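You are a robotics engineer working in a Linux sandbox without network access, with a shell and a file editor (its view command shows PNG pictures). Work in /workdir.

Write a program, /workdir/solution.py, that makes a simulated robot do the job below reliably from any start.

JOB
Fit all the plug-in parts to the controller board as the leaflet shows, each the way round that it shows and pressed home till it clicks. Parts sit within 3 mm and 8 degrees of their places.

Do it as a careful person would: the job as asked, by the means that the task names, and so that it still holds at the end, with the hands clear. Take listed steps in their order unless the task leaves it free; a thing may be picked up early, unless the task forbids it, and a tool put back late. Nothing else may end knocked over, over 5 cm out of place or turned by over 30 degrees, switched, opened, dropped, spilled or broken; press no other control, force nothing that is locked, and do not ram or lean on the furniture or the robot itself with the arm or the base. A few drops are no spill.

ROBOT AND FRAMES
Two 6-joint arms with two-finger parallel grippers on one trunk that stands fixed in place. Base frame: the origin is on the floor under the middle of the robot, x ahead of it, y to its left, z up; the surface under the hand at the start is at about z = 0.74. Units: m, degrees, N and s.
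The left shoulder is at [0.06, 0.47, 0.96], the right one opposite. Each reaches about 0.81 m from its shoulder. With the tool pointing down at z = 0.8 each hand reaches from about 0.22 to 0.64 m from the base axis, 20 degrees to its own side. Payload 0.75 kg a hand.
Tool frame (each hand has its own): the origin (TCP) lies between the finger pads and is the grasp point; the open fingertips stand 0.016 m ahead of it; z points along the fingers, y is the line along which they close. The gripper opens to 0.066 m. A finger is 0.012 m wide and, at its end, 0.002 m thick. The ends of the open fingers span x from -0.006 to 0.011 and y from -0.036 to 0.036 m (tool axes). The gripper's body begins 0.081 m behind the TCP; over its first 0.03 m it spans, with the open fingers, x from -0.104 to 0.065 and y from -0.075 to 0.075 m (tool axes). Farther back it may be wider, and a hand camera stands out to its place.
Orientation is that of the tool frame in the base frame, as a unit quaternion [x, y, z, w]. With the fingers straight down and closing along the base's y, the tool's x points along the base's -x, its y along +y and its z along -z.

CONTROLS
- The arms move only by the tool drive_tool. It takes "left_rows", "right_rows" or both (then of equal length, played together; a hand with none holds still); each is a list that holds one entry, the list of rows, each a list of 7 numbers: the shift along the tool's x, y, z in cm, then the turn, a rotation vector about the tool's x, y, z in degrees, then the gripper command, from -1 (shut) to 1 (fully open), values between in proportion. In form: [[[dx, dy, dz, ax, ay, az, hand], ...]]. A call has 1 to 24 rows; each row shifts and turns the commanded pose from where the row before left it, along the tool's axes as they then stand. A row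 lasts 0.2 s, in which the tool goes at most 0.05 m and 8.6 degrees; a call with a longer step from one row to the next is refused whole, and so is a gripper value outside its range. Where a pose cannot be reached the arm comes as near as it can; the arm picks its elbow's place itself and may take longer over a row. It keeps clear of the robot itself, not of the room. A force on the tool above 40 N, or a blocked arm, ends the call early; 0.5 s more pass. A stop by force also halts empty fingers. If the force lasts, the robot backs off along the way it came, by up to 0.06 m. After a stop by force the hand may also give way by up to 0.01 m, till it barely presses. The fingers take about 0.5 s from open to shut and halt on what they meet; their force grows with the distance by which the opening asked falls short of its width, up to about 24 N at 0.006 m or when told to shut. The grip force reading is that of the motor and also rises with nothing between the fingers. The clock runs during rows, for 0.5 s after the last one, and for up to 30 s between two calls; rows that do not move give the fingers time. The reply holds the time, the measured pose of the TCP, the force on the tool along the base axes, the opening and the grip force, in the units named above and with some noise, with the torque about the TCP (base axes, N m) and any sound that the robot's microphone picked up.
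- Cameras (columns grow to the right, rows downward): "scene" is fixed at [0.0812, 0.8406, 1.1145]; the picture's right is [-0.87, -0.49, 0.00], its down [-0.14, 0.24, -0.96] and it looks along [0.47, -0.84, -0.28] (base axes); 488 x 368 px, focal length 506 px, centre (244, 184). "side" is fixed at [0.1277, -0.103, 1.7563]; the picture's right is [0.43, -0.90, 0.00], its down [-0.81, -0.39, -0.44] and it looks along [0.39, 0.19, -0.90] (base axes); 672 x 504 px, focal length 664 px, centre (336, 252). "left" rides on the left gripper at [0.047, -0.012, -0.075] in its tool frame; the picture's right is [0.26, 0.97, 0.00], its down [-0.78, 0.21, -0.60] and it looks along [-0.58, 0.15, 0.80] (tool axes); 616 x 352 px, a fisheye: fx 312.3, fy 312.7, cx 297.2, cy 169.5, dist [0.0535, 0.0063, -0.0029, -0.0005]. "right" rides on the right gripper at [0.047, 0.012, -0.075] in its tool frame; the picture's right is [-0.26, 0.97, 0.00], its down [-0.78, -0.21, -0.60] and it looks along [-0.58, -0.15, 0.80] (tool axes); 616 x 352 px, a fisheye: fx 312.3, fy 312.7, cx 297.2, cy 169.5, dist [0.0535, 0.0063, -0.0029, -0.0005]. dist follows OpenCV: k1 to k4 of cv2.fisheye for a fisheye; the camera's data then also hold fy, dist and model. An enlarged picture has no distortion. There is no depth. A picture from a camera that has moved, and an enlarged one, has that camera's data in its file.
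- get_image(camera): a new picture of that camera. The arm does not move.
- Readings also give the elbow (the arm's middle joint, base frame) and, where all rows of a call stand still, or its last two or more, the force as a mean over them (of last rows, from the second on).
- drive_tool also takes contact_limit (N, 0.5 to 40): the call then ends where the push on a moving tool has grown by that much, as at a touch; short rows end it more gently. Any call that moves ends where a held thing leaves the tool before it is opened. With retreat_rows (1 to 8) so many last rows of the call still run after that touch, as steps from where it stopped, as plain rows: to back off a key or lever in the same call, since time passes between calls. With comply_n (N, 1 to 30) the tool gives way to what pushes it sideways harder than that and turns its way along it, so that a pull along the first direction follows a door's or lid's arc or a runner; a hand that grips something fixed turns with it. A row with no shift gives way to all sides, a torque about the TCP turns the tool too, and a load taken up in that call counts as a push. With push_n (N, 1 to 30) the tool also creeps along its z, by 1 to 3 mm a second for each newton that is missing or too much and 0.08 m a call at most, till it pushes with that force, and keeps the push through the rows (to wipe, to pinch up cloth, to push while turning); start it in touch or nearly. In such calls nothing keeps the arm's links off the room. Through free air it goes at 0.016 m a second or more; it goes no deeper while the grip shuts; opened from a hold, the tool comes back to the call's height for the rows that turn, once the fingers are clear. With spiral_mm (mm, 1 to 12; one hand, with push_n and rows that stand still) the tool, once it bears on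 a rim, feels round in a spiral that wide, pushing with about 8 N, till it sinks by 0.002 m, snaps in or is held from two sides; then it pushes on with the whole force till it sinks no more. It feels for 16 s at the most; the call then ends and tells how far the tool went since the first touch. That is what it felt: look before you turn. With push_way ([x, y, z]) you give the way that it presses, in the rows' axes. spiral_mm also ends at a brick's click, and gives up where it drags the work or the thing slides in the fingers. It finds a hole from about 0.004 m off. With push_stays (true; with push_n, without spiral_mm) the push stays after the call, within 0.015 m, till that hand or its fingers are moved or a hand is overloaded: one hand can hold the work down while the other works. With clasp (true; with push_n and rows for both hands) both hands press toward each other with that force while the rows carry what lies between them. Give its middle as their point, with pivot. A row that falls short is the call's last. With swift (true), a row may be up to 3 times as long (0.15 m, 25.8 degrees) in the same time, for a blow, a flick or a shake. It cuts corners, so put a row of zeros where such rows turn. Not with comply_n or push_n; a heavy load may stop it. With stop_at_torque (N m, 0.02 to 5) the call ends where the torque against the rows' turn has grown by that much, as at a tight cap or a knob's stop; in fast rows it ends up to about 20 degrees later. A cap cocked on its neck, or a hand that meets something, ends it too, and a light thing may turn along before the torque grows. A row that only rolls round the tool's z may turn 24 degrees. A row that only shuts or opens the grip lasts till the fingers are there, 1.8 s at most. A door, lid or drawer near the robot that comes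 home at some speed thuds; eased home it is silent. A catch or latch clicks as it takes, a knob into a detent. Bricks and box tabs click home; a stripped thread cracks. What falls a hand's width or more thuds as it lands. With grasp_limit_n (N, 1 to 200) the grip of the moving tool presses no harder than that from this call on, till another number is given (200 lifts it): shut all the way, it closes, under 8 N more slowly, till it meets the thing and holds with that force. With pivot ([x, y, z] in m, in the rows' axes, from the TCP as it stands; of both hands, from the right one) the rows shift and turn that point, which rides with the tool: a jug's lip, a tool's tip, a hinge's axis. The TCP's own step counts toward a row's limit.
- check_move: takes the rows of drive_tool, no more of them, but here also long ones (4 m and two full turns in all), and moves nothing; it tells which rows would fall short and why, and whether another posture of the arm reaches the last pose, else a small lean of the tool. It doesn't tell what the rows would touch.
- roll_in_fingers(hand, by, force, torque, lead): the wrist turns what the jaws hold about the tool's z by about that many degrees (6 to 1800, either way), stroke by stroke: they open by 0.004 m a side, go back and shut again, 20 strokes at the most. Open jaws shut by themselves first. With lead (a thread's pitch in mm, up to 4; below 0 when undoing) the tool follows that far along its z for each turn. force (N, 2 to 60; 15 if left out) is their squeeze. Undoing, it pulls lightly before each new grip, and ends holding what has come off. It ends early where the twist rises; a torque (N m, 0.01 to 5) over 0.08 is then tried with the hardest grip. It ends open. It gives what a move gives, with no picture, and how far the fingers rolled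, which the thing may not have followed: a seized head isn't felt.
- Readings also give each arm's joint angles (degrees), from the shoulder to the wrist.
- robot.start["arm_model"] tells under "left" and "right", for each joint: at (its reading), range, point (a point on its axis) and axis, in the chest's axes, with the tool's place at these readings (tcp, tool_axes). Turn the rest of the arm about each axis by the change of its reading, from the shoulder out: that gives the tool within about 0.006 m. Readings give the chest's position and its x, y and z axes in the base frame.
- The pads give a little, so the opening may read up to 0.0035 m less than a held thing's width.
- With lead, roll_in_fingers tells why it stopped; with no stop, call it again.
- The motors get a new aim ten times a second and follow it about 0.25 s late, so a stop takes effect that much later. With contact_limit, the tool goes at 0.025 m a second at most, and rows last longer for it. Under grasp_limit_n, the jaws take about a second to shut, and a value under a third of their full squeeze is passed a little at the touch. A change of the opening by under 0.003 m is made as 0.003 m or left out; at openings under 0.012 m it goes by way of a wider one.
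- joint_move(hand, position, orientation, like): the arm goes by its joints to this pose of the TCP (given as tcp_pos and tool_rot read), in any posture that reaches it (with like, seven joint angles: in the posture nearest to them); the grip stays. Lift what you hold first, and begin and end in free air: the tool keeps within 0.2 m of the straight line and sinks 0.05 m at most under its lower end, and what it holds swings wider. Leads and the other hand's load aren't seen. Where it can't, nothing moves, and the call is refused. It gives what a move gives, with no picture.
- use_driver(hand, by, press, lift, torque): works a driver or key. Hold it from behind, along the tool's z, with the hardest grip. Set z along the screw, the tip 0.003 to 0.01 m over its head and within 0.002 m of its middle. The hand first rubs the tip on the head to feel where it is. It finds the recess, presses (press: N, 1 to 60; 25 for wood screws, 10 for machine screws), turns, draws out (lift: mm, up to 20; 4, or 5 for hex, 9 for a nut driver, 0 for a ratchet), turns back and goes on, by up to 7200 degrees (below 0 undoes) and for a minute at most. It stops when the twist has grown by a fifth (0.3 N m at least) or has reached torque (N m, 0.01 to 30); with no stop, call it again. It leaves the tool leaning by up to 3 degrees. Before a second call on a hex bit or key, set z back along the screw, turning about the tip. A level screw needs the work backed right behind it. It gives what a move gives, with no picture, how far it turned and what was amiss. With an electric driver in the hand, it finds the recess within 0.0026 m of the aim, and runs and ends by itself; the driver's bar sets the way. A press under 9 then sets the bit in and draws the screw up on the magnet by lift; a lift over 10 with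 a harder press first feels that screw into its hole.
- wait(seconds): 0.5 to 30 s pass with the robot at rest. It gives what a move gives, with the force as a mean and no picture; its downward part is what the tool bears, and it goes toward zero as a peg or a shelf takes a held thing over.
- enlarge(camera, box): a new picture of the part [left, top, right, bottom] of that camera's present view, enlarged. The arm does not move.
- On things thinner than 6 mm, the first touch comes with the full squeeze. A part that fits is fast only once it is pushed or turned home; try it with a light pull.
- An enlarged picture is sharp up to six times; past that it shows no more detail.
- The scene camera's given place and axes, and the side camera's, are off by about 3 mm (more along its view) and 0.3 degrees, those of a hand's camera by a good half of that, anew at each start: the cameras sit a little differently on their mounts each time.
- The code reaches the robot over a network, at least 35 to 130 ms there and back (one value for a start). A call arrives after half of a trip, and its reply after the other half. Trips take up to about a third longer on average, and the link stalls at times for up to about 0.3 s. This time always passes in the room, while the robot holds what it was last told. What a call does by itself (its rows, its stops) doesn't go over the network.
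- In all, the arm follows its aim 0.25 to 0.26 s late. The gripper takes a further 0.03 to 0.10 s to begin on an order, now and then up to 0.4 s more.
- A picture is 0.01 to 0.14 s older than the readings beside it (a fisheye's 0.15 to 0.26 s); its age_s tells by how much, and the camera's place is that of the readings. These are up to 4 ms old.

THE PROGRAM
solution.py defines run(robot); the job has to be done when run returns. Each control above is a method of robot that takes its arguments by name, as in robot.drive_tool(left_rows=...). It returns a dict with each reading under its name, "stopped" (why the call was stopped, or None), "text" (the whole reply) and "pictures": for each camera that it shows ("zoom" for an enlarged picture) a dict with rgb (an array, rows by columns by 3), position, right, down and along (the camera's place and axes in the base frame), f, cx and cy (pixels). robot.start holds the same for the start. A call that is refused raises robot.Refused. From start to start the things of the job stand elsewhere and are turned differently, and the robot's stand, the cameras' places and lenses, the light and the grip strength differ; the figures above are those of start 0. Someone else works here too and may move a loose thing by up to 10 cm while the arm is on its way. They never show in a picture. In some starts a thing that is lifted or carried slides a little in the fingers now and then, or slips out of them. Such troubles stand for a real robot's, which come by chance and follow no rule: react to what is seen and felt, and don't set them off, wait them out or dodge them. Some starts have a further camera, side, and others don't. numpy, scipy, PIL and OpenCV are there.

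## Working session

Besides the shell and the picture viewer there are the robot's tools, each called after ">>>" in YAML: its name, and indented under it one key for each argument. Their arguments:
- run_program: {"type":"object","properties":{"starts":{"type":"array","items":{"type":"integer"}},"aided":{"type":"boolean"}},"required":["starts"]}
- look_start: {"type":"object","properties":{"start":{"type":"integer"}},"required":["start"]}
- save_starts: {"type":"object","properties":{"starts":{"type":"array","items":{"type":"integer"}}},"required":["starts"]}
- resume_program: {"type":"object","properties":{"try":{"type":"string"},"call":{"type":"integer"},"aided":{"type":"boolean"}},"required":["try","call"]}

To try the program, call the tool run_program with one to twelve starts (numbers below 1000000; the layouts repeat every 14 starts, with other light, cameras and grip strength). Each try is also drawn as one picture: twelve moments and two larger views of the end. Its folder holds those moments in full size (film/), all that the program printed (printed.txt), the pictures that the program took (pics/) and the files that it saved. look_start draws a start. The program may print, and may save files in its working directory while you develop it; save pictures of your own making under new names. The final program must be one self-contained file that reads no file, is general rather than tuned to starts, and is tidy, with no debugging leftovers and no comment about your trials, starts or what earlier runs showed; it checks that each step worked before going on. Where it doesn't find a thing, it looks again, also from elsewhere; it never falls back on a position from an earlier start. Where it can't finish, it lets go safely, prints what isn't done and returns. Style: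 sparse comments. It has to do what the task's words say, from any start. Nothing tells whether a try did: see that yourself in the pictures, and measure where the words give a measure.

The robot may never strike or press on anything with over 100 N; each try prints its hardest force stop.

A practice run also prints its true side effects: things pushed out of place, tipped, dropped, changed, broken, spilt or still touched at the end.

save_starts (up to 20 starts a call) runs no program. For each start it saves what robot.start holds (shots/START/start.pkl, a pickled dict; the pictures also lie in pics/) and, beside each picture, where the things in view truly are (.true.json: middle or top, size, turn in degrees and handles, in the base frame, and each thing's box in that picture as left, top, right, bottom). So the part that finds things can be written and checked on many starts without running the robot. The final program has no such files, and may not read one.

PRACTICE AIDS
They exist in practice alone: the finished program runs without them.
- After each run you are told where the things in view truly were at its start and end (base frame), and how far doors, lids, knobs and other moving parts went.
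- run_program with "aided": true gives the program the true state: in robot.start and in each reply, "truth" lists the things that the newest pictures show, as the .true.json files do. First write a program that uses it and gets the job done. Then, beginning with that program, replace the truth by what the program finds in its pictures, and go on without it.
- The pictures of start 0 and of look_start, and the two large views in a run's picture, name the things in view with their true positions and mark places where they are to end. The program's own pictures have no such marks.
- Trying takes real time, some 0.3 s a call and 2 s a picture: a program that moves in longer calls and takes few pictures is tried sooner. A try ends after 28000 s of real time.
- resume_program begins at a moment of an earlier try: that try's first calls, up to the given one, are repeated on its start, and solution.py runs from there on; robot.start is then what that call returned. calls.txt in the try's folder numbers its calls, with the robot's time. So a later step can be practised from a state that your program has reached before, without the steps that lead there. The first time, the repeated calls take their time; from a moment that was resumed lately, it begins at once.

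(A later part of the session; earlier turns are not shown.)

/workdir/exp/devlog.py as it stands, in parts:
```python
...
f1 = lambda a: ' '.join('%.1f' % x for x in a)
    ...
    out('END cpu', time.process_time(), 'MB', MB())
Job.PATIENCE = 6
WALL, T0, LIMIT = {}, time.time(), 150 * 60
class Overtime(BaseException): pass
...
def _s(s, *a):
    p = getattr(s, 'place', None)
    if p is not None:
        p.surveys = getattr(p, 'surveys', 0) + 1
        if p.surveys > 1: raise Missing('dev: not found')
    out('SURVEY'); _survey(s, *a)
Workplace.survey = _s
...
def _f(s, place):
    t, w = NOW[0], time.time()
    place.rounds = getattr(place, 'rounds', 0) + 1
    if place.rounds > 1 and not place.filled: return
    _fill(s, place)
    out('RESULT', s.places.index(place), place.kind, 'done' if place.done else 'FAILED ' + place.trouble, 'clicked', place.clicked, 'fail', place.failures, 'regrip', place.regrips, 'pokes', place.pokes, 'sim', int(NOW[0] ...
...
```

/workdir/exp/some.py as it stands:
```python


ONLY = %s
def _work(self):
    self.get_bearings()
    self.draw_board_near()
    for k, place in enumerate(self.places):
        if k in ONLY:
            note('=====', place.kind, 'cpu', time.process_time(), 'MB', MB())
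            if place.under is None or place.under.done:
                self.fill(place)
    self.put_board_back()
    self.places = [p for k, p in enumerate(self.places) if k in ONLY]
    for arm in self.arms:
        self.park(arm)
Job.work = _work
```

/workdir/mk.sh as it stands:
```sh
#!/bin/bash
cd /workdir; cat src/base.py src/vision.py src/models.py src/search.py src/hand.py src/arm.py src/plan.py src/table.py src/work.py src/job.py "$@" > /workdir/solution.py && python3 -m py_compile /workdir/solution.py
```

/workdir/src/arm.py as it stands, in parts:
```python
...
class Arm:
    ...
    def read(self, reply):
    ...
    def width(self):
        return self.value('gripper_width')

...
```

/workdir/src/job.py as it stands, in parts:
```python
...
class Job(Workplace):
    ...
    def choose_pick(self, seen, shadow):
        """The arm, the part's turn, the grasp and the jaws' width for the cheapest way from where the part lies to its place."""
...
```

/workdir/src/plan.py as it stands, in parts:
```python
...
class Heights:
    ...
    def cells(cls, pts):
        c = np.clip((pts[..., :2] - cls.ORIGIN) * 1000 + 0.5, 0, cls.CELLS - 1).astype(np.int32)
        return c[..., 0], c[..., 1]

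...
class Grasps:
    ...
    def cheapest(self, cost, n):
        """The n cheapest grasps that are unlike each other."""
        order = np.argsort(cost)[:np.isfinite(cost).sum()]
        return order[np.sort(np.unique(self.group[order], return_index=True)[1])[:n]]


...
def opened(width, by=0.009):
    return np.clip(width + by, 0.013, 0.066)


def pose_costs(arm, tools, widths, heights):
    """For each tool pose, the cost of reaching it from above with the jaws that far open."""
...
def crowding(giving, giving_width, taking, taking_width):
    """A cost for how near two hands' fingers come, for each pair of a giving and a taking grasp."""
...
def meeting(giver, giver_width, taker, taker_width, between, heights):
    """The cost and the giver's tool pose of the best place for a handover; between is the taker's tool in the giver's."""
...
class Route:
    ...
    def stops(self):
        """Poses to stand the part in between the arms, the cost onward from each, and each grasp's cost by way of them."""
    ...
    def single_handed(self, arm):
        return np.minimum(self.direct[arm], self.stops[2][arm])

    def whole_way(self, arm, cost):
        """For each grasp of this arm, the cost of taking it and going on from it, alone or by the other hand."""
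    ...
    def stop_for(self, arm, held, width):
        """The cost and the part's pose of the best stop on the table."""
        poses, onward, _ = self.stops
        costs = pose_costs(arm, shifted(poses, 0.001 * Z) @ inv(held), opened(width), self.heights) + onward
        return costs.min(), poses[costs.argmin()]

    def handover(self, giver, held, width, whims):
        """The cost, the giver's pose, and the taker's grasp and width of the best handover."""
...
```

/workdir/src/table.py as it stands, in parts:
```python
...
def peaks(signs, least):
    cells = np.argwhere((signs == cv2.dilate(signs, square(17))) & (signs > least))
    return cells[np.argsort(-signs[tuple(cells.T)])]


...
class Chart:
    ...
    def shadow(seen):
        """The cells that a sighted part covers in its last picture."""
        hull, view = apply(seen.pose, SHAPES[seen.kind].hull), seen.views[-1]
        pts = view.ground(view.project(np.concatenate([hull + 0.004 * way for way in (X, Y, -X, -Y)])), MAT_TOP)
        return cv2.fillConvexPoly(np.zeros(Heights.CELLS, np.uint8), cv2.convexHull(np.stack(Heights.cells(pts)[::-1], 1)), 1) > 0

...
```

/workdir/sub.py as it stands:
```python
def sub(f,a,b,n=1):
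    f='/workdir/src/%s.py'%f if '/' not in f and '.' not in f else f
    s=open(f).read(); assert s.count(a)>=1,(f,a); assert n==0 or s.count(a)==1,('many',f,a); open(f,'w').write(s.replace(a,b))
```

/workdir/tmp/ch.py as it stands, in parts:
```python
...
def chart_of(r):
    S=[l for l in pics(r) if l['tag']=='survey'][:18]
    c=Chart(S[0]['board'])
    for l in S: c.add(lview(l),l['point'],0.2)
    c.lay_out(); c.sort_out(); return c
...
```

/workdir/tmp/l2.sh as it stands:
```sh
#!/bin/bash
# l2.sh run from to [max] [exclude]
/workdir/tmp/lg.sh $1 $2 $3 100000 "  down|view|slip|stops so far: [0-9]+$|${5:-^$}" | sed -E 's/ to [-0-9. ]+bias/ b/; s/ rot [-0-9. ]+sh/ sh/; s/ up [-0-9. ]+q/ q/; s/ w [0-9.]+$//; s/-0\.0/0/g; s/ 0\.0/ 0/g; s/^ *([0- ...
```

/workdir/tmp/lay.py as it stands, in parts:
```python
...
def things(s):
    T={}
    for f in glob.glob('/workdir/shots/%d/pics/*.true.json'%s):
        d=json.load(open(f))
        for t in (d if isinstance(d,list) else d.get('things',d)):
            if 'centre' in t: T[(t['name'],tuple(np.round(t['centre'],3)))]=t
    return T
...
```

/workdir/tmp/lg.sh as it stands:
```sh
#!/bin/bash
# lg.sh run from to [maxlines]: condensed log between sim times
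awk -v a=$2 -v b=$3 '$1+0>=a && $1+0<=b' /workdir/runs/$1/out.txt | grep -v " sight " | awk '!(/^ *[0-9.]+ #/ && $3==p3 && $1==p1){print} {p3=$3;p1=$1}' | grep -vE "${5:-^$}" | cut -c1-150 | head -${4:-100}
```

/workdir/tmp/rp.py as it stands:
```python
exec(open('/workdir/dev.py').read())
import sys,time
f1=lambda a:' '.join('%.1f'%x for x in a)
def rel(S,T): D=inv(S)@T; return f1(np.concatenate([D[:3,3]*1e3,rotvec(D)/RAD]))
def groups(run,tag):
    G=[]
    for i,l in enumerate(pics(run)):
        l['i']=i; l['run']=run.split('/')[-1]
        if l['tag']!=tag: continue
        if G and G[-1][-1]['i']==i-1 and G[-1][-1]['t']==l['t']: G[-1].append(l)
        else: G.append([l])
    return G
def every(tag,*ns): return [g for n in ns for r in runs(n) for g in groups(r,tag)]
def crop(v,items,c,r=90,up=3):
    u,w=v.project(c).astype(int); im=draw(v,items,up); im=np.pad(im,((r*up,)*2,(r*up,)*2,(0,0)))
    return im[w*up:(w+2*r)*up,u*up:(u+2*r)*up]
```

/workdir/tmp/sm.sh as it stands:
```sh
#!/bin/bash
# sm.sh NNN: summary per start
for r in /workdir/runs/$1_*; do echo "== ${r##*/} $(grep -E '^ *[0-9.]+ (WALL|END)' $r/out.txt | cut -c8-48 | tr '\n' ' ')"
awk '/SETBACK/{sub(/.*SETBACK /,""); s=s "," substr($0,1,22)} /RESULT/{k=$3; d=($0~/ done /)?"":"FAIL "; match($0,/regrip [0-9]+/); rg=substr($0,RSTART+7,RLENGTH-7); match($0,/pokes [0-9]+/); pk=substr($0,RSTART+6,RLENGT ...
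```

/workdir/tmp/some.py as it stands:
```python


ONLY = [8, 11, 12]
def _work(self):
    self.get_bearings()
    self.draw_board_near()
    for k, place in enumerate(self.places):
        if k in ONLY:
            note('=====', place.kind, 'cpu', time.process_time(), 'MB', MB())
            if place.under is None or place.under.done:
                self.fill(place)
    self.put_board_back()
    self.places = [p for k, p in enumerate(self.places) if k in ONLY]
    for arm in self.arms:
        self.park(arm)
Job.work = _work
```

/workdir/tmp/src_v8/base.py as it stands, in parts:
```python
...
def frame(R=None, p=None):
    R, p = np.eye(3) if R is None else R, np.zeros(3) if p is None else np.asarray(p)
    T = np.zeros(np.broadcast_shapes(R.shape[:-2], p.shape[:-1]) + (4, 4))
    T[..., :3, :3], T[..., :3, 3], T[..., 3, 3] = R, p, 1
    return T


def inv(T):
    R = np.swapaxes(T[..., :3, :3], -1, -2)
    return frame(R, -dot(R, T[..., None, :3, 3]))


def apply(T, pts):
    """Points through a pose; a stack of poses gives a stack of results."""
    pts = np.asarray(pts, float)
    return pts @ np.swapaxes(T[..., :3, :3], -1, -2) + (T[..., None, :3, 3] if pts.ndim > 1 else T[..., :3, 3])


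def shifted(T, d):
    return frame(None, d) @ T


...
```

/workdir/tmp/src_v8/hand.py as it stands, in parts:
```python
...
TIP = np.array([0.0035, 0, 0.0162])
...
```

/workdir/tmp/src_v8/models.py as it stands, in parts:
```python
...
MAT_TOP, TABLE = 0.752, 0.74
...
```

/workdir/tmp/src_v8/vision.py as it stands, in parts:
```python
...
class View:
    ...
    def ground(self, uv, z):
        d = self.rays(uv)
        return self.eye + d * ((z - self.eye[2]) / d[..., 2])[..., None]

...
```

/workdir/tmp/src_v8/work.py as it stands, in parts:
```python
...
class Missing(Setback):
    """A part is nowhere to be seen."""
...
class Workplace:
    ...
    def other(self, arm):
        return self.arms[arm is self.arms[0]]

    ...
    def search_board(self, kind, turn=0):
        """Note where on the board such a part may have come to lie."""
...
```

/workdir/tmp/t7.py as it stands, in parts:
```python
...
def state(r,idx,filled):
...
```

```bash
cd /workdir && tmp/l2.sh 040_start350 1364 1392 12 "sight|survey|spot|hover" | cut -c1-118; cat > tmp/t9.py <<'E'
__name__='m'
exec(open('/workdir/tmp/t7.py').read())
j,seen=state('040_start350',133,range(10)); sh=j.chart.shadow(seen)
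arm,turn,grasp,w=j.choose_pick(seen,sh); ro=j.route; g=ro.grasps; taker=j.other(arm); held=inv(grasp)
print('tip',f1(apply(grasp,TIP)*1e3),'z',f1(grasp[:3,2]*10))
for a in j.arms:
    d=ro.direct[a]+g.cost; s=ro.single_handed(a)+g.cost
    print(a.name,'direct',np.isfinite(d).sum(),'single',np.isfinite(s).sum())
    for i in g.cheapest(d,400)[::12]: print('   %.1f w %.1f tip %s z %s'%(d[i],g.width[i]*1e3,f1(apply(g.tools[i],TIP)*1e3),f1(g.tools[i][:3,2]*10)))
cost=g.cost+crowding(held[None],[w],g.tools,g.width)[0]
t=time.process_time(); tot=ro.whole_way(taker,cost); print(time.process_time()-t)
for i in g.cheapest(tot,12): print('%.1f %.1f w %.1f tip %s z %s'%(tot[i],cost[i],g.width[i]*1e3,f1(apply(g.tools[i],TIP)*1e3),f1(g.tools[i][:3,2]*10)),meeting(arm,w,taker,g.width[i],held@g.tools[i],j.heights)[0])
E
python3 tmp/t9.py
```

```text
1364 #133 part right red fuse 0.77 1.17 243 0
1364 pick left inf right inf
1364 pick left inf right inf
1364 pick left inf right 12.3
1364 pick left inf right 13.8
1364 grasp right 19.00 tilt 1.36 in part 88.00 q 39.3 56.7 54.0 -1.2 70.0 135.3
1385 settled 0.21 -0.2 0.1 0 0 0.1 -0.2
1387 grip 19.00 17.80
1390 #137 held right 0.79 1.18 58 0.1 1.9 0.1 -2.4 -0.1 0.4
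1390 direct right inf
1390 stop inf across 16.75
pick left inf right inf
pick left inf right inf
pick left inf right 12.2
pick left inf right 13.7
tip 0.0 -1.5 13.2 z 0.0 -10.0 0.3
left direct 0 single 264
right direct 876 single 1122
   5.5 w 19.0 tip 0.0 -1.8 10.7 z 0.0 -5.9 -8.1
   6.0 w 19.0 tip -0.0 0.7 11.8 z -0.0 4.7 -8.8
   6.4 w 19.1 tip -0.4 1.4 10.5 z -1.2 4.5 -8.8
   6.6 w 19.1 tip 0.4 -1.4 10.5 z 1.2 -4.5 -8.8
   6.8 w 18.9 tip 0.6 -1.3 10.5 z 1.9 -4.3 -8.8
   7.0 w 18.9 tip 1.1 -2.4 9.5 z 2.4 -5.4 -8.1
   7.3 w 19.1 tip 0.2 -0.8 14.4 z -1.3 5.1 -8.5
   7.6 w 18.2 tip 0.9 -1.3 10.6 z 2.9 -4.5 -8.5
   7.8 w 19.1 tip -0.8 -3.0 9.9 z -1.8 -6.7 -7.2
   8.4 w 18.9 tip 0.9 -2.0 11.1 z 3.0 -6.8 -6.7
   8.8 w 18.9 tip -0.9 2.0 11.1 z -3.0 6.8 -6.7
   9.7 w 18.2 tip 0.3 -0.5 14.5 z -2.2 3.4 -9.1
0.1270347369999989
12.9 2.0 w 19.0 tip 0.0 -1.5 13.0 z 0.0 -10.0 -0.3 inf
13.2 2.1 w 19.0 tip 0.0 -1.5 12.9 z 0.0 -9.9 -1.0 inf
13.2 2.4 w 19.0 tip 0.0 -1.5 13.2 z 0.0 -10.0 0.3 inf
13.9 3.3 w 19.0 tip 0.0 0.0 13.1 z -0.0 10.0 -0.3 0.0
13.9 3.3 w 19.0 tip 0.0 0.0 13.1 z 0.0 -10.0 0.3 inf
14.2 3.6 w 19.0 tip -0.0 1.5 13.2 z 0.0 -10.0 -0.3 inf
14.2 3.7 w 19.0 tip -0.0 1.5 13.2 z 0.0 -10.0 -0.3 inf
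14.3 3.8 w 19.0 tip -0.0 1.5 13.0 z 0.0 -10.0 0.3 inf
14.5 4.0 w 19.0 tip -0.0 1.5 13.0 z 0.0 -10.0 0.3 inf
14.6 4.0 w 19.0 tip 0.0 -1.5 13.2 z -0.0 10.0 -0.3 0.0
14.8 4.1 w 19.0 tip 0.0 -1.5 13.3 z -0.0 9.9 -1.0 0.0
16.3 0.8 w 5.0 tip 1.5 0.0 13.4 z -9.8 0.0 -1.7 inf
```

```bash
cd /workdir && sed -i 's/crowding(held\[None\]/crowding(grasp[None]/; /g.cheapest(d,400)/d' tmp/t9.py && cat >> tmp/t9.py <<'E'
for dy in (0,0.001,0.002,-0.001):
    h=held@frame(None,[0,dy,0]); t=time.process_time(); c,p=ro.handover(arm,h,w,0*g.cost); print(dy,c,p and (f1(apply(p[1],TIP)*1e3),f1(p[1][:3,2]*10),p[2]),'stop',ro.stop_for(arm,h,w)[0],'%.1f s'%(time.process_time()-t))
print(ro.stops[1].round(1))
E
python3 tmp/t9.py | tail -22
```

```text
pick left inf right 13.7
tip 0.0 -1.5 13.2 z 0.0 -10.0 0.3
left direct 0 single 264
right direct 876 single 1122
0.055322684000000066
11.1 1.7 w 5.0 tip 0.0 0.0 11.6 z 0.0 0.0 10.0 0.0008275169870288313
11.1 1.7 w 5.0 tip 0.0 0.0 11.6 z 0.0 0.0 10.0 0.0018516258294984426
11.3 1.5 w 5.0 tip 0.0 0.0 14.6 z 0.0 0.0 10.0 0.0008275169870288313
11.3 1.5 w 5.0 tip 0.0 0.0 14.6 z 0.0 0.0 10.0 0.0018666285202618982
11.3 1.5 w 5.0 tip 0.1 0.0 14.6 z 0.7 0.0 10.0 0.0008275169870288313
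11.4 1.9 w 5.0 tip -0.1 0.0 11.6 z 0.7 0.0 10.0 0.0008275169870288313
11.7 2.2 w 5.0 tip -0.1 0.0 11.6 z 0.7 0.0 10.0 0.014810255241775821
12.2 2.2 w 5.0 tip -3.1 0.0 11.7 z -2.8 0.0 9.6 0.0008275169870288313
12.2 2.2 w 5.0 tip 3.1 0.0 11.7 z 2.8 0.0 9.6 0.0018516258294984426
12.3 2.2 w 5.0 tip -3.1 0.0 11.7 z -2.8 0.0 9.6 0.01782048833566936
12.3 2.2 w 5.0 tip 3.1 0.0 11.7 z 2.8 0.0 9.6 0.0008275169870288313
12.6 3.1 w 19.2 tip -0.1 1.5 9.6 z -0.7 10.0 0.0 0.0
0 14.647837677128056 ('0.0 0.0 11.6', '0.0 0.0 10.0', np.float64(0.005)) stop 10.618259067235766 0.2 s
0.001 14.702717307106717 ('0.0 0.0 11.6', '0.0 0.0 10.0', np.float64(0.005)) stop 10.868245025120762 0.2 s
0.002 14.881948718583487 ('0.0 0.0 11.6', '0.0 0.0 10.0', np.float64(0.005)) stop inf 0.2 s
-0.001 14.690923600887217 ('0.0 0.0 11.6', '0.0 0.0 10.0', np.float64(0.005)) stop 10.576624915411362 0.2 s
[10.6 10.7 11.   inf  inf  inf  inf  inf 10.8 11.7 11.   inf  inf  inf 10.8 11.7 11.   inf 10.6 10.7 11.   inf  inf  inf]
```

```bash
cd /workdir && python3 - <<'E'
from sub import sub
sub('plan', '''        costs = pose_costs(arm, shifted(poses, 0.001 * Z) @ inv(held), opened(width), self.heights) + onward
''', '''        costs = onward + np.min([pose_costs(arm, shifted(poses, drop * Z) @ inv(held), opened(width), self.heights) + 300 * (drop - 0.001)
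                                 for drop in (0.001, 0.0025, 0.004)], 0)
''')
sub('table', '''    def spots(self, kind):
        """Where a part of that kind may lie, with the strength of the signs, best first."""
''', '''    def things(self):
        """Where anything lies."""
        return self.on_ground(peaks(cv2.GaussianBlur(np.float32(self.paint != self.BARE), (0, 0), 7), 0.3))

    def on_ground(self, cells):
        points = self.points(cells)
        points[:, 2] = np.minimum(self.ground[tuple(cells.T)], MAT_TOP) + 0.007
        return list(points)

    def spots(self, kind):
        """Where a part of that kind may lie, with the strength of the signs, best first."""
''')
sub('table', '''        points = self.points(cells)
        points[:, 2] = np.minimum(self.ground[tuple(cells.T)], MAT_TOP) + 0.007
        return list(zip(signs[tuple(cells.T)], points))
''', '''        return list(zip(signs[tuple(cells.T)], self.on_ground(cells)))
''')
sub('work', '''            for _ in range(10):
                spots''', '''            for _ in range(10 + len(self.hints)):
                spots''')
sub('work', '''                self.search_board(kind, turn)
        raise Missing''', '''                self.search_board(kind, turn)
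                self.hints += self.chart.things()[:24] if turn < 0 else []
        raise Missing''')
E
cat mks.sh; python3 lint.py; cat > tmp/t10.py <<'E'
__name__='m'
exec(open('/workdir/tmp/ch.py').read())
for r in ('040_start361','040_start354','040_start357','040_start358','040_start352'):
    c=chart_of(r); print(r,len(c.things()),' '.join('(%d,%d)'%tuple(p[:2]*1e3) for p in c.things()))
    for k,n in (('heat sink',6),('regulator',3),('knob',3),('yellow driver',3),('red fuse',3),('blue fuse',3),('relay',2),('plug',6),('processor',2),('purple driver',2)): print('   ',k,' '.join('%.2f(%d,%d)'%(g,*(p[:2]*1e3)) for g,p in c.spots(k)[:n]))
E
python3 tmp/t10.py | head -33
```

```text
#!/bin/bash
# mks.sh "[indexes]" [extra]: dev build that fits only these places
cd /workdir; printf "$(cat exp/some.py)\n" "$1" > tmp/some.py; shift; ./mk.sh exp/devlog.py tmp/some.py "$@"
unused: ['LOG', 'os'] [] []
040_start361 21 (608,169) (615,-78) (727,360) (539,-260) (592,212) (395,398) (669,-146) (581,403) (496,168) (469,-229) (494,266) (672,-172) (469,-159) (465,-253) (434,14) (512,-302) (386,-103) (519,218) (513,316) (695,415) (670,173)
    heat sink 0.93(518,219) 0.90(513,320) 0.87(696,416) 0.86(548,-255) 0.85(535,-250) 0.71(668,176)
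    regulator 0.78(539,-260) 0.70(512,-302) 0.60(519,218)
    knob 0.90(512,-303) 0.30(672,167) 0.24(535,-272)
    yellow driver 0.62(607,170) 0.22(614,-75) 0.11(512,-303)
    red fuse 0.74(728,358) 0.67(461,-256) 0.15(612,-72)
    blue fuse 0.66(384,-102) 0.63(595,219) 0.60(596,206)
    relay 0.72(614,-74) 0.23(608,170)
    plug 0.85(395,399) 0.84(496,170) 0.83(494,266) 0.78(430,15) 0.16(512,-303) 0.13(672,-159)
    processor 0.64(669,-147) 0.58(672,-171)
    purple driver 0.57(581,403) 0.11(512,-303)
040_start354 20 (599,-141) (644,219) (524,-127) (513,-256) (676,148) (652,377) (530,343) (442,153) (458,322) (488,184) (464,-233) (466,-164) (432,-115) (568,-303) (602,299) (359,-236) (617,177) (556,259) (525,234) (369,-97)
    heat sink 0.93(556,259) 0.91(525,234) 0.91(506,-252) 0.88(598,300) 0.88(615,178) 0.73(565,-295)
    regulator 0.76(513,-256) 0.70(569,-304) 0.62(603,299)
    knob 0.65(571,-308) 0.41(597,-153) 0.33(609,295)
    yellow driver 0.56(674,148) 0.22(523,-125) 0.08(603,-148)
    red fuse 0.66(358,-235) 0.59(642,374) 0.15(522,-122)
    blue fuse 0.65(370,-97) 0.59(633,224) 0.58(643,229)
    relay 0.72(523,-124) 0.21(674,147)
    plug 0.84(456,324) 0.83(440,155) 0.80(431,-112) 0.79(486,186) 0.14(604,-143) 0.11(571,-307)
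    processor 0.67(606,-135) 0.10(458,324)
    purple driver 0.54(530,343) 0.08(603,-148)
040_start357 20 (629,-171) (628,192) (606,257) (648,396) (512,276) (670,114) (415,280) (481,-239) (479,-170) (442,336) (447,43) (646,-256) (507,-190) (678,145) (408,419) (583,385) (444,-9) (555,222) (640,-380) (537,349)
    heat sink 0.89(679,148) 0.89(581,384) 0.74(642,-382) 0.69(553,224) 0.58(536,352) 0.42(626,-363)
    regulator 0.71(646,-256) 0.58(583,385) 0.56(677,147)
    knob 0.84(645,-256) 0.28(540,345) 0.15(670,141)
    yellow driver 0.64(627,193) 0.22(670,115) 0.10(645,-256)
    red fuse 0.66(443,-9) 0.55(639,397) 0.50(658,391)
    blue fuse 0.72(508,-191) 0.60(606,267) 0.58(594,262)
    relay 0.73(670,115) 0.23(627,193)
    plug 0.80(414,281) 0.79(446,45) 0.77(440,336) 0.65(409,420) 0.15(645,-256) 0.13(631,-168)
    processor 0.71(627,-175) 0.11(448,44)
    purple driver 0.61(512,277) 0.10(645,-256)
```

```bash
cd /workdir && ./mks.sh "[0,3,8,10,12]"
```

```text
(no output)
```

>>> run_program:
  starts: [357,362,361,354,350]

```text
start 357: the program ran to its end; ended at 1066 s after 605 calls; force stops 0; side effects: none; picture: runs/041_start357/film.png
truly, at the start (base frame, m): controller board middle [0.559, 0.03, 0.772], turned -90.0 degrees; red driver module middle [0.658, 0.39, 0.759], turned 28.0 degrees; heat sink middle [0.593, 0.383, 0.76], turned -84.0 degrees; green terminal plug middle [0.422, 0.42, 0.75], turned -179.0 degrees; purple driver module middle [0.518, 0.274, 0.759], turned -160.0 degrees; heat sink middle [0.545, 0.348, 0.76], turned 107.0 degrees; green terminal plug middle [0.45, 0.336, 0.758], turned 109.0 degrees; blue driver module middle [0.612, 0.253, 0.759], turned 22.0 degrees; heat sink middle [0.559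, 0.218, 0.76], turned -162.0 degrees; green terminal plug middle [0.423, 0.281, 0.758], turned -30.0 degrees; yellow driver module middle [0.632, 0.19, 0.759], turned -90.0 degrees; heat sink middle [0.68, 0.141, 0.76], turned -48.0 degrees; green terminal plug middle [0.447, 0.045, 0.758], turned -31.0 degrees; teal processor module middle [0.621, -0.177, 0.759], turned 83.0 degrees; white regulator module middle [0.623, -0.376, 0.749], turned 44.0 degrees; orange relay middle [0.672, 0.108, 0.76], turned -173.0 degrees
truly, at the end (base frame, m): controller board middle [0.526, 0.016, 0.772], turned -89.0 degrees; red driver module middle [0.531, 0.096, 0.784], turned -89.0 degrees; heat sink middle [0.593, 0.383, 0.76], turned -84.0 degrees; green terminal plug middle [0.422, 0.42, 0.75], turned -179.0 degrees; purple driver module middle [0.518, 0.274, 0.759], turned -160.0 degrees; heat sink middle [0.545, 0.348, 0.76], turned 107.0 degrees; green terminal plug middle [0.449, 0.336, 0.758], turned 109.0 degrees; blue driver module middle [0.612, 0.253, 0.759], turned 22.0 degrees; heat sink middle [0.559, 0.218, 0.76], turned -162.0 degrees; green terminal plug middle [0.422, 0.28, 0.758], turned -30.0 degrees; yellow driver module middle [0.533, -0.024, 0.784], turned -89.0 degrees; heat sink middle [0.68, 0.141, 0.76], turned -48.0 degrees; green terminal plug middle [0.458, -0.294, 0.762], turned 27.0 degrees; teal processor module middle [0.482, 0.082, 0.784], turned -89.0 degrees; white regulator module middle [0.623, -0.376, 0.749], turned 44.0 degrees; orange relay middle [0.484, -0.068, 0.793], turned 92.0 degrees

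start 362: the program ran to its end; ended at 1217 s after 679 calls; force stops 0; side effects: none; picture: runs/041_start362/film.png
truly, at the start (base frame, m): controller board middle [0.55, -0.009, 0.772], turned 173.0 degrees; red driver module middle [0.708, 0.264, 0.747], turned -51.0 degrees; heat sink middle [0.52, 0.299, 0.76], turned 27.0 degrees; green terminal plug middle [0.446, 0.301, 0.758], turned -97.0 degrees; purple driver module middle [0.527, 0.361, 0.759], turned -22.0 degrees; heat sink middle [0.602, 0.286, 0.76], turned 84.0 degrees; green terminal plug middle [0.265, 0.347, 0.746], turned 0.0 degrees; blue driver module middle [0.515, 0.122, 0.759], turned -16.0 degrees; heat sink middle [0.579, 0.229, 0.76], turned -101.0 degrees; green terminal plug middle [0.441, 0.116, 0.758], turned 106.0 degrees; yellow driver module middle [0.589, 0.141, 0.759], turned 167.0 degrees; heat sink middle [0.528, 0.186, 0.76], turned 105.0 degrees; green terminal plug middle [0.45, 0.154, 0.758], turned 164.0 degrees; teal processor module middle [0.52, -0.162, 0.759], turned 28.0 degrees; white regulator module middle [0.722, -0.269, 0.749], turned -160.0 degrees; orange relay middle [0.58, -0.172, 0.76], turned -177.0 degrees
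truly, at the end (base frame, m): controller board middle [0.511, -0.016, 0.772], turned 173.0 degrees; red driver module middle [0.59, -0.031, 0.784], turned 173.0 degrees; heat sink middle [0.519, 0.299, 0.76], turned 27.0 degrees; green terminal plug middle [0.445, 0.3, 0.758], turned -97.0 degrees; purple driver module middle [0.526, 0.361, 0.759], turned -22.0 degrees; heat sink middle [0.601, 0.286, 0.76], turned 84.0 degrees; green terminal plug middle [0.265, 0.347, 0.746], turned 0.0 degrees; blue driver module middle [0.514, 0.122, 0.759], turned -16.0 degrees; heat sink middle [0.578, 0.229, 0.76], turned -101.0 degrees; green terminal plug middle [0.44, 0.116, 0.758], turned 106.0 degrees; yellow driver module middle [0.47, -0.017, 0.784], turned 174.0 degrees; heat sink middle [0.527, 0.186, 0.76], turned 105.0 degrees; green terminal plug middle [0.45, 0.154, 0.758], turned 164.0 degrees; teal processor module middle [0.582, 0.019, 0.785], turned 173.0 degrees; white regulator module middle [0.722, -0.269, 0.749], turned -160.0 degrees; orange relay middle [0.432, 0.037, 0.793], turned -8.0 degrees

start 361: the program ran to its end; ended at 1062 s after 632 calls; force stops 0; side effects: none; picture: runs/041_start361/film.png
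truly, at the start (base frame, m): controller board middle [0.577, 0.017, 0.772], turned 3.0 degrees; red driver module middle [0.727, 0.352, 0.747], turned -16.0 degrees; heat sink middle [0.693, 0.409, 0.748], turned -93.0 degrees; green terminal plug middle [0.491, 0.256, 0.758], turned -160.0 degrees; purple driver module middle [0.575, 0.396, 0.759], turned 28.0 degrees; heat sink middle [0.507, 0.306, 0.76], turned -167.0 degrees; green terminal plug middle [0.393, 0.388, 0.746], turned 0.0 degrees; blue driver module middle [0.59, 0.205, 0.759], turned -87.0 degrees; heat sink middle [0.515, 0.21, 0.76], turned 54.0 degrees; green terminal plug middle [0.495, 0.157, 0.758], turned 111.0 degrees; yellow driver module middle [0.607, 0.16, 0.759], turned 171.0 degrees; heat sink middle [0.669, 0.166, 0.76], turned -151.0 degrees; green terminal plug middle [0.432, 0.004, 0.758], turned 11.0 degrees; teal processor module middle [0.675, -0.169, 0.759], turned -81.0 degrees; white regulator module middle [0.54, -0.27, 0.761], turned -104.0 degrees; orange relay middle [0.615, -0.09, 0.76], turned 169.0 degrees
truly, at the end (base frame, m): controller board middle [0.538, 0.03, 0.772], turned 6.0 degrees; red driver module middle [0.458, 0.027, 0.785], turned 7.0 degrees; heat sink middle [0.693, 0.409, 0.748], turned -93.0 degrees; green terminal plug middle [0.49, 0.256, 0.758], turned -160.0 degrees; purple driver module middle [0.574, 0.396, 0.759], turned 28.0 degrees; heat sink middle [0.506, 0.306, 0.76], turned -167.0 degrees; green terminal plug middle [0.393, 0.388, 0.746], turned 0.0 degrees; blue driver module middle [0.589, 0.205, 0.759], turned -87.0 degrees; heat sink middle [0.514, 0.21, 0.76], turned 54.0 degrees; green terminal plug middle [0.454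, 0.198, 0.758], turned -28.0 degrees; yellow driver module middle [0.577, 0.04, 0.784], turned 7.0 degrees; heat sink middle [0.668, 0.166, 0.76], turned -151.0 degrees; green terminal plug middle [0.466, -0.114, 0.762], turned 74.0 degrees; teal processor module middle [0.477, -0.021, 0.784], turned 6.0 degrees; white regulator module middle [0.539, -0.27, 0.761], turned -104.0 degrees; orange relay middle [0.627, -0.004, 0.793], turned -174.0 degrees

start 354: the program ran to its end; ended at 1268 s after 701 calls; force stops 0; side effects: none; picture: runs/041_start354/film.png
truly, at the start (base frame, m): controller board middle [0.576, 0.007, 0.772], turned -176.0 degrees; red driver module middle [0.64, 0.38, 0.759], turned 158.0 degrees; heat sink middle [0.594, 0.297, 0.76], turned 157.0 degrees; green terminal plug middle [0.448, 0.317, 0.758], turned 68.0 degrees; purple driver module middle [0.52, 0.34, 0.759], turned -111.0 degrees; heat sink middle [0.546, 0.255, 0.76], turned -127.0 degrees; green terminal plug middle [0.438, 0.148, 0.758], turned 22.0 degrees; blue driver module middle [0.637, 0.22, 0.759], turned 26.0 degrees; heat sink middle [0.515, 0.232, 0.76], turned 167.0 degrees; green terminal plug middle [0.482, 0.18, 0.758], turned 71.0 degrees; yellow driver module middle [0.674, 0.149, 0.759], turned -16.0 degrees; heat sink middle [0.613, 0.174, 0.76], turned -108.0 degrees; green terminal plug middle [0.437, -0.121, 0.758], turned -148.0 degrees; teal processor module middle [0.606, -0.141, 0.759], turned 18.0 degrees; white regulator module middle [0.52, -0.26, 0.761], turned 121.0 degrees; orange relay middle [0.526, -0.13, 0.76], turned 158.0 degrees
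truly, at the end (base frame, m): controller board middle [0.548, -0.014, 0.772], turned -178.0 degrees; red driver module middle [0.628, -0.018, 0.784], turned -178.0 degrees; heat sink middle [0.593, 0.297, 0.76], turned 157.0 degrees; green terminal plug middle [0.447, 0.317, 0.758], turned 68.0 degrees; purple driver module middle [0.519, 0.34, 0.759], turned -111.0 degrees; heat sink middle [0.545, 0.255, 0.76], turned -127.0 degrees; green terminal plug middle [0.438, 0.147, 0.758], turned 22.0 degrees; blue driver module middle [0.636, 0.22, 0.759], turned 26.0 degrees; heat sink middle [0.514, 0.232, 0.76], turned 167.0 degrees; green terminal plug middle [0.481, 0.18, 0.758], turned 71.0 degrees; yellow driver module middle [0.508, -0.021, 0.784], turned -178.0 degrees; heat sink middle [0.612, 0.174, 0.76], turned -108.0 degrees; green terminal plug middle [0.524, -0.201, 0.762], turned 76.0 degrees; teal processor module middle [0.613, 0.031, 0.785], turned -179.0 degrees; white regulator module middle [0.519, -0.26, 0.761], turned 121.0 degrees; orange relay middle [0.463, 0.027, 0.793], turned 2.0 degrees

start 350: the program ran to its end; ended at 1009 s after 604 calls; force stops 0; side effects: none; picture: runs/041_start350/film.png
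truly, at the start (base frame, m): controller board middle [0.559, 0.03, 0.772], turned -90.0 degrees; red driver module middle [0.631, 0.382, 0.759], turned 159.0 degrees; heat sink middle [0.547, 0.268, 0.76], turned 129.0 degrees; green terminal plug middle [0.445, 0.16, 0.758], turned -56.0 degrees; purple driver module middle [0.617, 0.273, 0.759], turned 42.0 degrees; heat sink middle [0.673, 0.327, 0.76], turned 122.0 degrees; green terminal plug middle [0.424, 0.044, 0.758], turned 131.0 degrees; blue driver module middle [0.513, 0.221, 0.759], turned -23.0 degrees; heat sink middle [0.611, 0.216, 0.76], turned 135.0 degrees; green terminal plug middle [0.442, 0.112, 0.758], turned 76.0 degrees; yellow driver module middle [0.673, 0.24, 0.759], turned 44.0 degrees; heat sink middle [0.643, 0.169, 0.76], turned -150.0 degrees; green terminal plug middle [0.428, 0.276, 0.758], turned -90.0 degrees; teal processor module middle [0.614, -0.166, 0.759], turned 124.0 degrees; white regulator module middle [0.646, -0.303, 0.761], turned -125.0 degrees; orange relay middle [0.509, -0.191, 0.76], turned 132.0 degrees
truly, at the end (base frame, m): controller board middle [0.523, 0.015, 0.772], turned -89.0 degrees; red driver module middle [0.527, 0.095, 0.784], turned -89.0 degrees; heat sink middle [0.547, 0.268, 0.76], turned 130.0 degrees; green terminal plug middle [0.503, 0.303, 0.758], turned -33.0 degrees; purple driver module middle [0.617, 0.273, 0.759], turned 42.0 degrees; heat sink middle [0.673, 0.327, 0.76], turned 122.0 degrees; green terminal plug middle [0.454, 0.225, 0.762], turned -33.0 degrees; blue driver module middle [0.513, 0.221, 0.759], turned -23.0 degrees; heat sink middle [0.611, 0.216, 0.76], turned 135.0 degrees; green terminal plug middle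 [0.455, 0.319, 0.758], turned -33.0 degrees; yellow driver module middle [0.529, -0.025, 0.784], turned -90.0 degrees; heat sink middle [0.643, 0.169, 0.76], turned -150.0 degrees; green terminal plug middle [0.428, 0.276, 0.758], turned -90.0 degrees; teal processor module middle [0.479, 0.081, 0.784], turned -89.0 degrees; white regulator module middle [0.646, -0.303, 0.761], turned -125.0 degrees; orange relay middle [0.482, -0.07, 0.793], turned -89.0 degrees
```

```bash
cd /workdir; tmp/sm.sh 041 260; grep -A22 "ROUGH" runs/041_*/out.txt | grep -vE "sight|down [-0-9. ]+rot|view|step" | cut -c15-140 | sed 's/out.txt//' | head -44
```

```text
== 041_start350 END cpu 100.92 MB 295 WALL 1850 {'joint_move': (2, 2), 'drive_t 
0:74 3:124r1 8:137r1 10:178r1p1 12:115 
== 041_start354 END cpu 130.51 MB 310 WALL 1991 {'joint_move': (2, 3), 'drive_t 
0:151r1 3:149r1 8:189r1p1 10:126p1 12:152 
== 041_start357 END cpu 91.47 MB 299 WALL 1674 {'joint_move': (2, 3), 'drive_t 
0:89 
  3@659 211s r0 p1,the fingers did not cl
8:143r1 10:121p1 12:136r1 
== 041_start361 END cpu 95.12 MB 309 WALL 1931 {'joint_move': (2, 3), 'drive_t 
0:123 3:189r1 8:74 10:123 12:182p1 
== 041_start362 END cpu 115.73 MB 286 WALL 1872 {'joint_move': (3, 4), 'drive_t 
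  0@739 488s r2 p1,the left arm was stopp,FELL462.125.2
3:91 8:144r1 10:80 12:156 
357/: 944.4 ROUGH left 2.74
357/- 944.4 grasp left 30.00 tilt 44.00 in part 53.22 up 0.0 -1.0 0.0 q 25.2 64.4 48.4 36.0 31.5 -81.4
357/- 963.6 #89 hover left 0.66 1.06 0.2 -0.1 -0.1 0.0 -0.1 0.0
357/- 969.3 settled 0.64 0.0 -0.3 0.6 0.0 0.1 -0.0
357/- 971.6 grip 30.00 22.70
357/- 974.9 #90 held left 0.64 0.99 72 -1.4 2.2 -1.6 2.0 3.2 -8.0 w 21.70
357/- 982.4 #91 held left 0.75 1.13 87 -0.2 0.3 0.0 0.2 -0.1 -0.1 w 21.70
357/- 986.2 down -0.4 0.2 0.1 -0.1 0.0 0.1
357/- 991.2 spot relay 470.3 177.4 767.7 True 0.10
357/-1004.7 #92 part left relay 0.62 1.02 284 0
357/-1004.7 #93 part left relay 0.62 1.02 284 0
357/-1004.7 #94 part left relay 0.62 1.02 284 0
357/-1004.7 pick left 1.5 right inf
357/-1004.7 grasp left 16.00 tilt 43.01 in part 44.00 up 0.0 0.0 1.0 q 24.8 33.5 113.0 95.4 25.2 54.1
357/-1014.6 #95 hover left 0.61 1.02 0.2 -0.1 -0.1 -0.2 0.2 -0.1
357/-1022.1 settled 1.25 -1.1 0.3 -0.2 0.1 -0.3 -0.3
357/-1024.4 grip 16.00 15.00
357/-1027.8 #96 held left 0.63 1.01 57 -0.8 -0.3 -0.5 -0.9 0.2 -0.2 w 15.00
357/-1027.8 direct left -0.22
357/-1031.2 insert left tilt 43.20 q 42.3 60.8 49.4 44.1 46.5 109.6
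```

```bash
cd /workdir && tmp/l2.sh 041_start362 245 600 50 "sight|survey|step|hover|settled" | cut -c1-125; cp -r src tmp/src_v9
```

```text
251 #20 check right 0.66 6.0 -9.9 -0.1 0 0.1 0.9
251 shift 3.4 -7.9 0 713.84 free 3.4 -7.9 0 713.84 now 713.07 707.36 away -39.4 -8.1 0
251 ===== red driver cpu 12.10 MB 201
251 spot red driver 705.0 273.0 747.0 False 0.53 0.35 0.13 0.10 06 05
273 #21 part left red driver 0.46 0.85 354 85
273 pick left inf right inf
273 pick left inf right inf
273 pick left 10.5 right inf
273 pick left 12.0 right inf
273 grasp left 37.30 tilt 30.73 in part 148.00 q 17.7 63.2 48.6 -1.4 37.6 6.1
305 grip 37.30 34.20
308 #25 held left 0.53 0.89 111 1.5 -1.2 -0.3 -0.1 -1.9 1.1
308 direct left inf
308 stop inf across 6.03
312 !! left None stopped in row 13 (left hand): the held thing left the tool; the commanded pose is now the measured one
312 SETBACK the left arm was stopped
322 FELL 462.1 25.2 752.0
339 #27 strays right red driver 0.92 -37.1 -41.2 29.0
342 #28 strays right red driver 0.92 -37.1 -41.2 29.0 0.86 -42.8 -40.3 29.0
342 spot red driver 558.7 24.2 782.0 True 0.35 0.13 0.10 06 05 05
360 #29 part left red driver 0.51 0.88 325 0
360 pick left inf right inf
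360 pick left inf right inf
360 pick left 9.5 right inf
360 pick left 11.0 right inf
360 grasp left 23.00 tilt 32.01 in part 176.00 q 42.6 56.5 54.1 -0.9 37.5 1.0
386 grip 23.00 22.40
389 #33 held left 0.53 0.93 110 0.1 0 -0.4 -0.9 0.1 -0.4
389 direct left inf
389 stop inf across 6.54
405 #34 held left 0.40 0.74 115 0.1 -0.2 -0.3 -0.4 -0.4 -0.2
405 offer 0.59 -1.0 0.1 0 0 0 0
416 grip 23.00 22.40
426 #36 held right 0.46 0.72 37 -0.2 1.3 -0.6 1.6 -0.4 -0.1
426 direct right 2.53
433 insert right tilt 54.07 q 27.4 65.0 47.7 61.0 49.6 -90.7
441 #37 held right 0.61 0.92 170 0.2 0 0.5 -1.6 -0.4 -179.8
444 direct right inf
444 stop inf across 9.58
463 #39 held right 0.50 0.87 153 -0.7 0.2 -0.4 0.1 0.8 0
463 offer 1.00 0 0 0 0.1 0 0
469 grip 30.00 28.90
480 #41 held left 0.52 0.89 102 -0.1 0 0.9 0.2 0.6 0.2
480 direct left inf
480 stop inf across 6.31
487 #42 held left 0.52 0.90 105 0.1 -0.3 -0.1 0.1 0.2 -0.1
491 down 0.5 0.9 -0.3 -0.3 0.1 0.2
496 spot red driver 460.5 203.0 760.3 True 0.35 0.13 0.10 06 05 05
508 #43 part left red driver 0.57 0.98 472 0
508 pick left inf right inf
```

```bash
cd /workdir && python3 - <<'E'
s=open('exp/devlog.py').read()
s=s.replace("Job.PATIENCE = 6\n","").replace("150 * 60","165 * 60")
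s=s.replace("""    p = getattr(s, 'place', None)
    if p is not None:
        p.surveys = getattr(p, 'surveys', 0) + 1
        if p.surveys > 1: raise Missing('dev: not found')
""","")
s=s.replace("""    place.rounds = getattr(place, 'rounds', 0) + 1
    if place.rounds > 1 and not place.filled: return
""","")
open('exp/devfull.py','w').write(s)
E
./mk.sh exp/devfull.py
```

```text
(no output)
```

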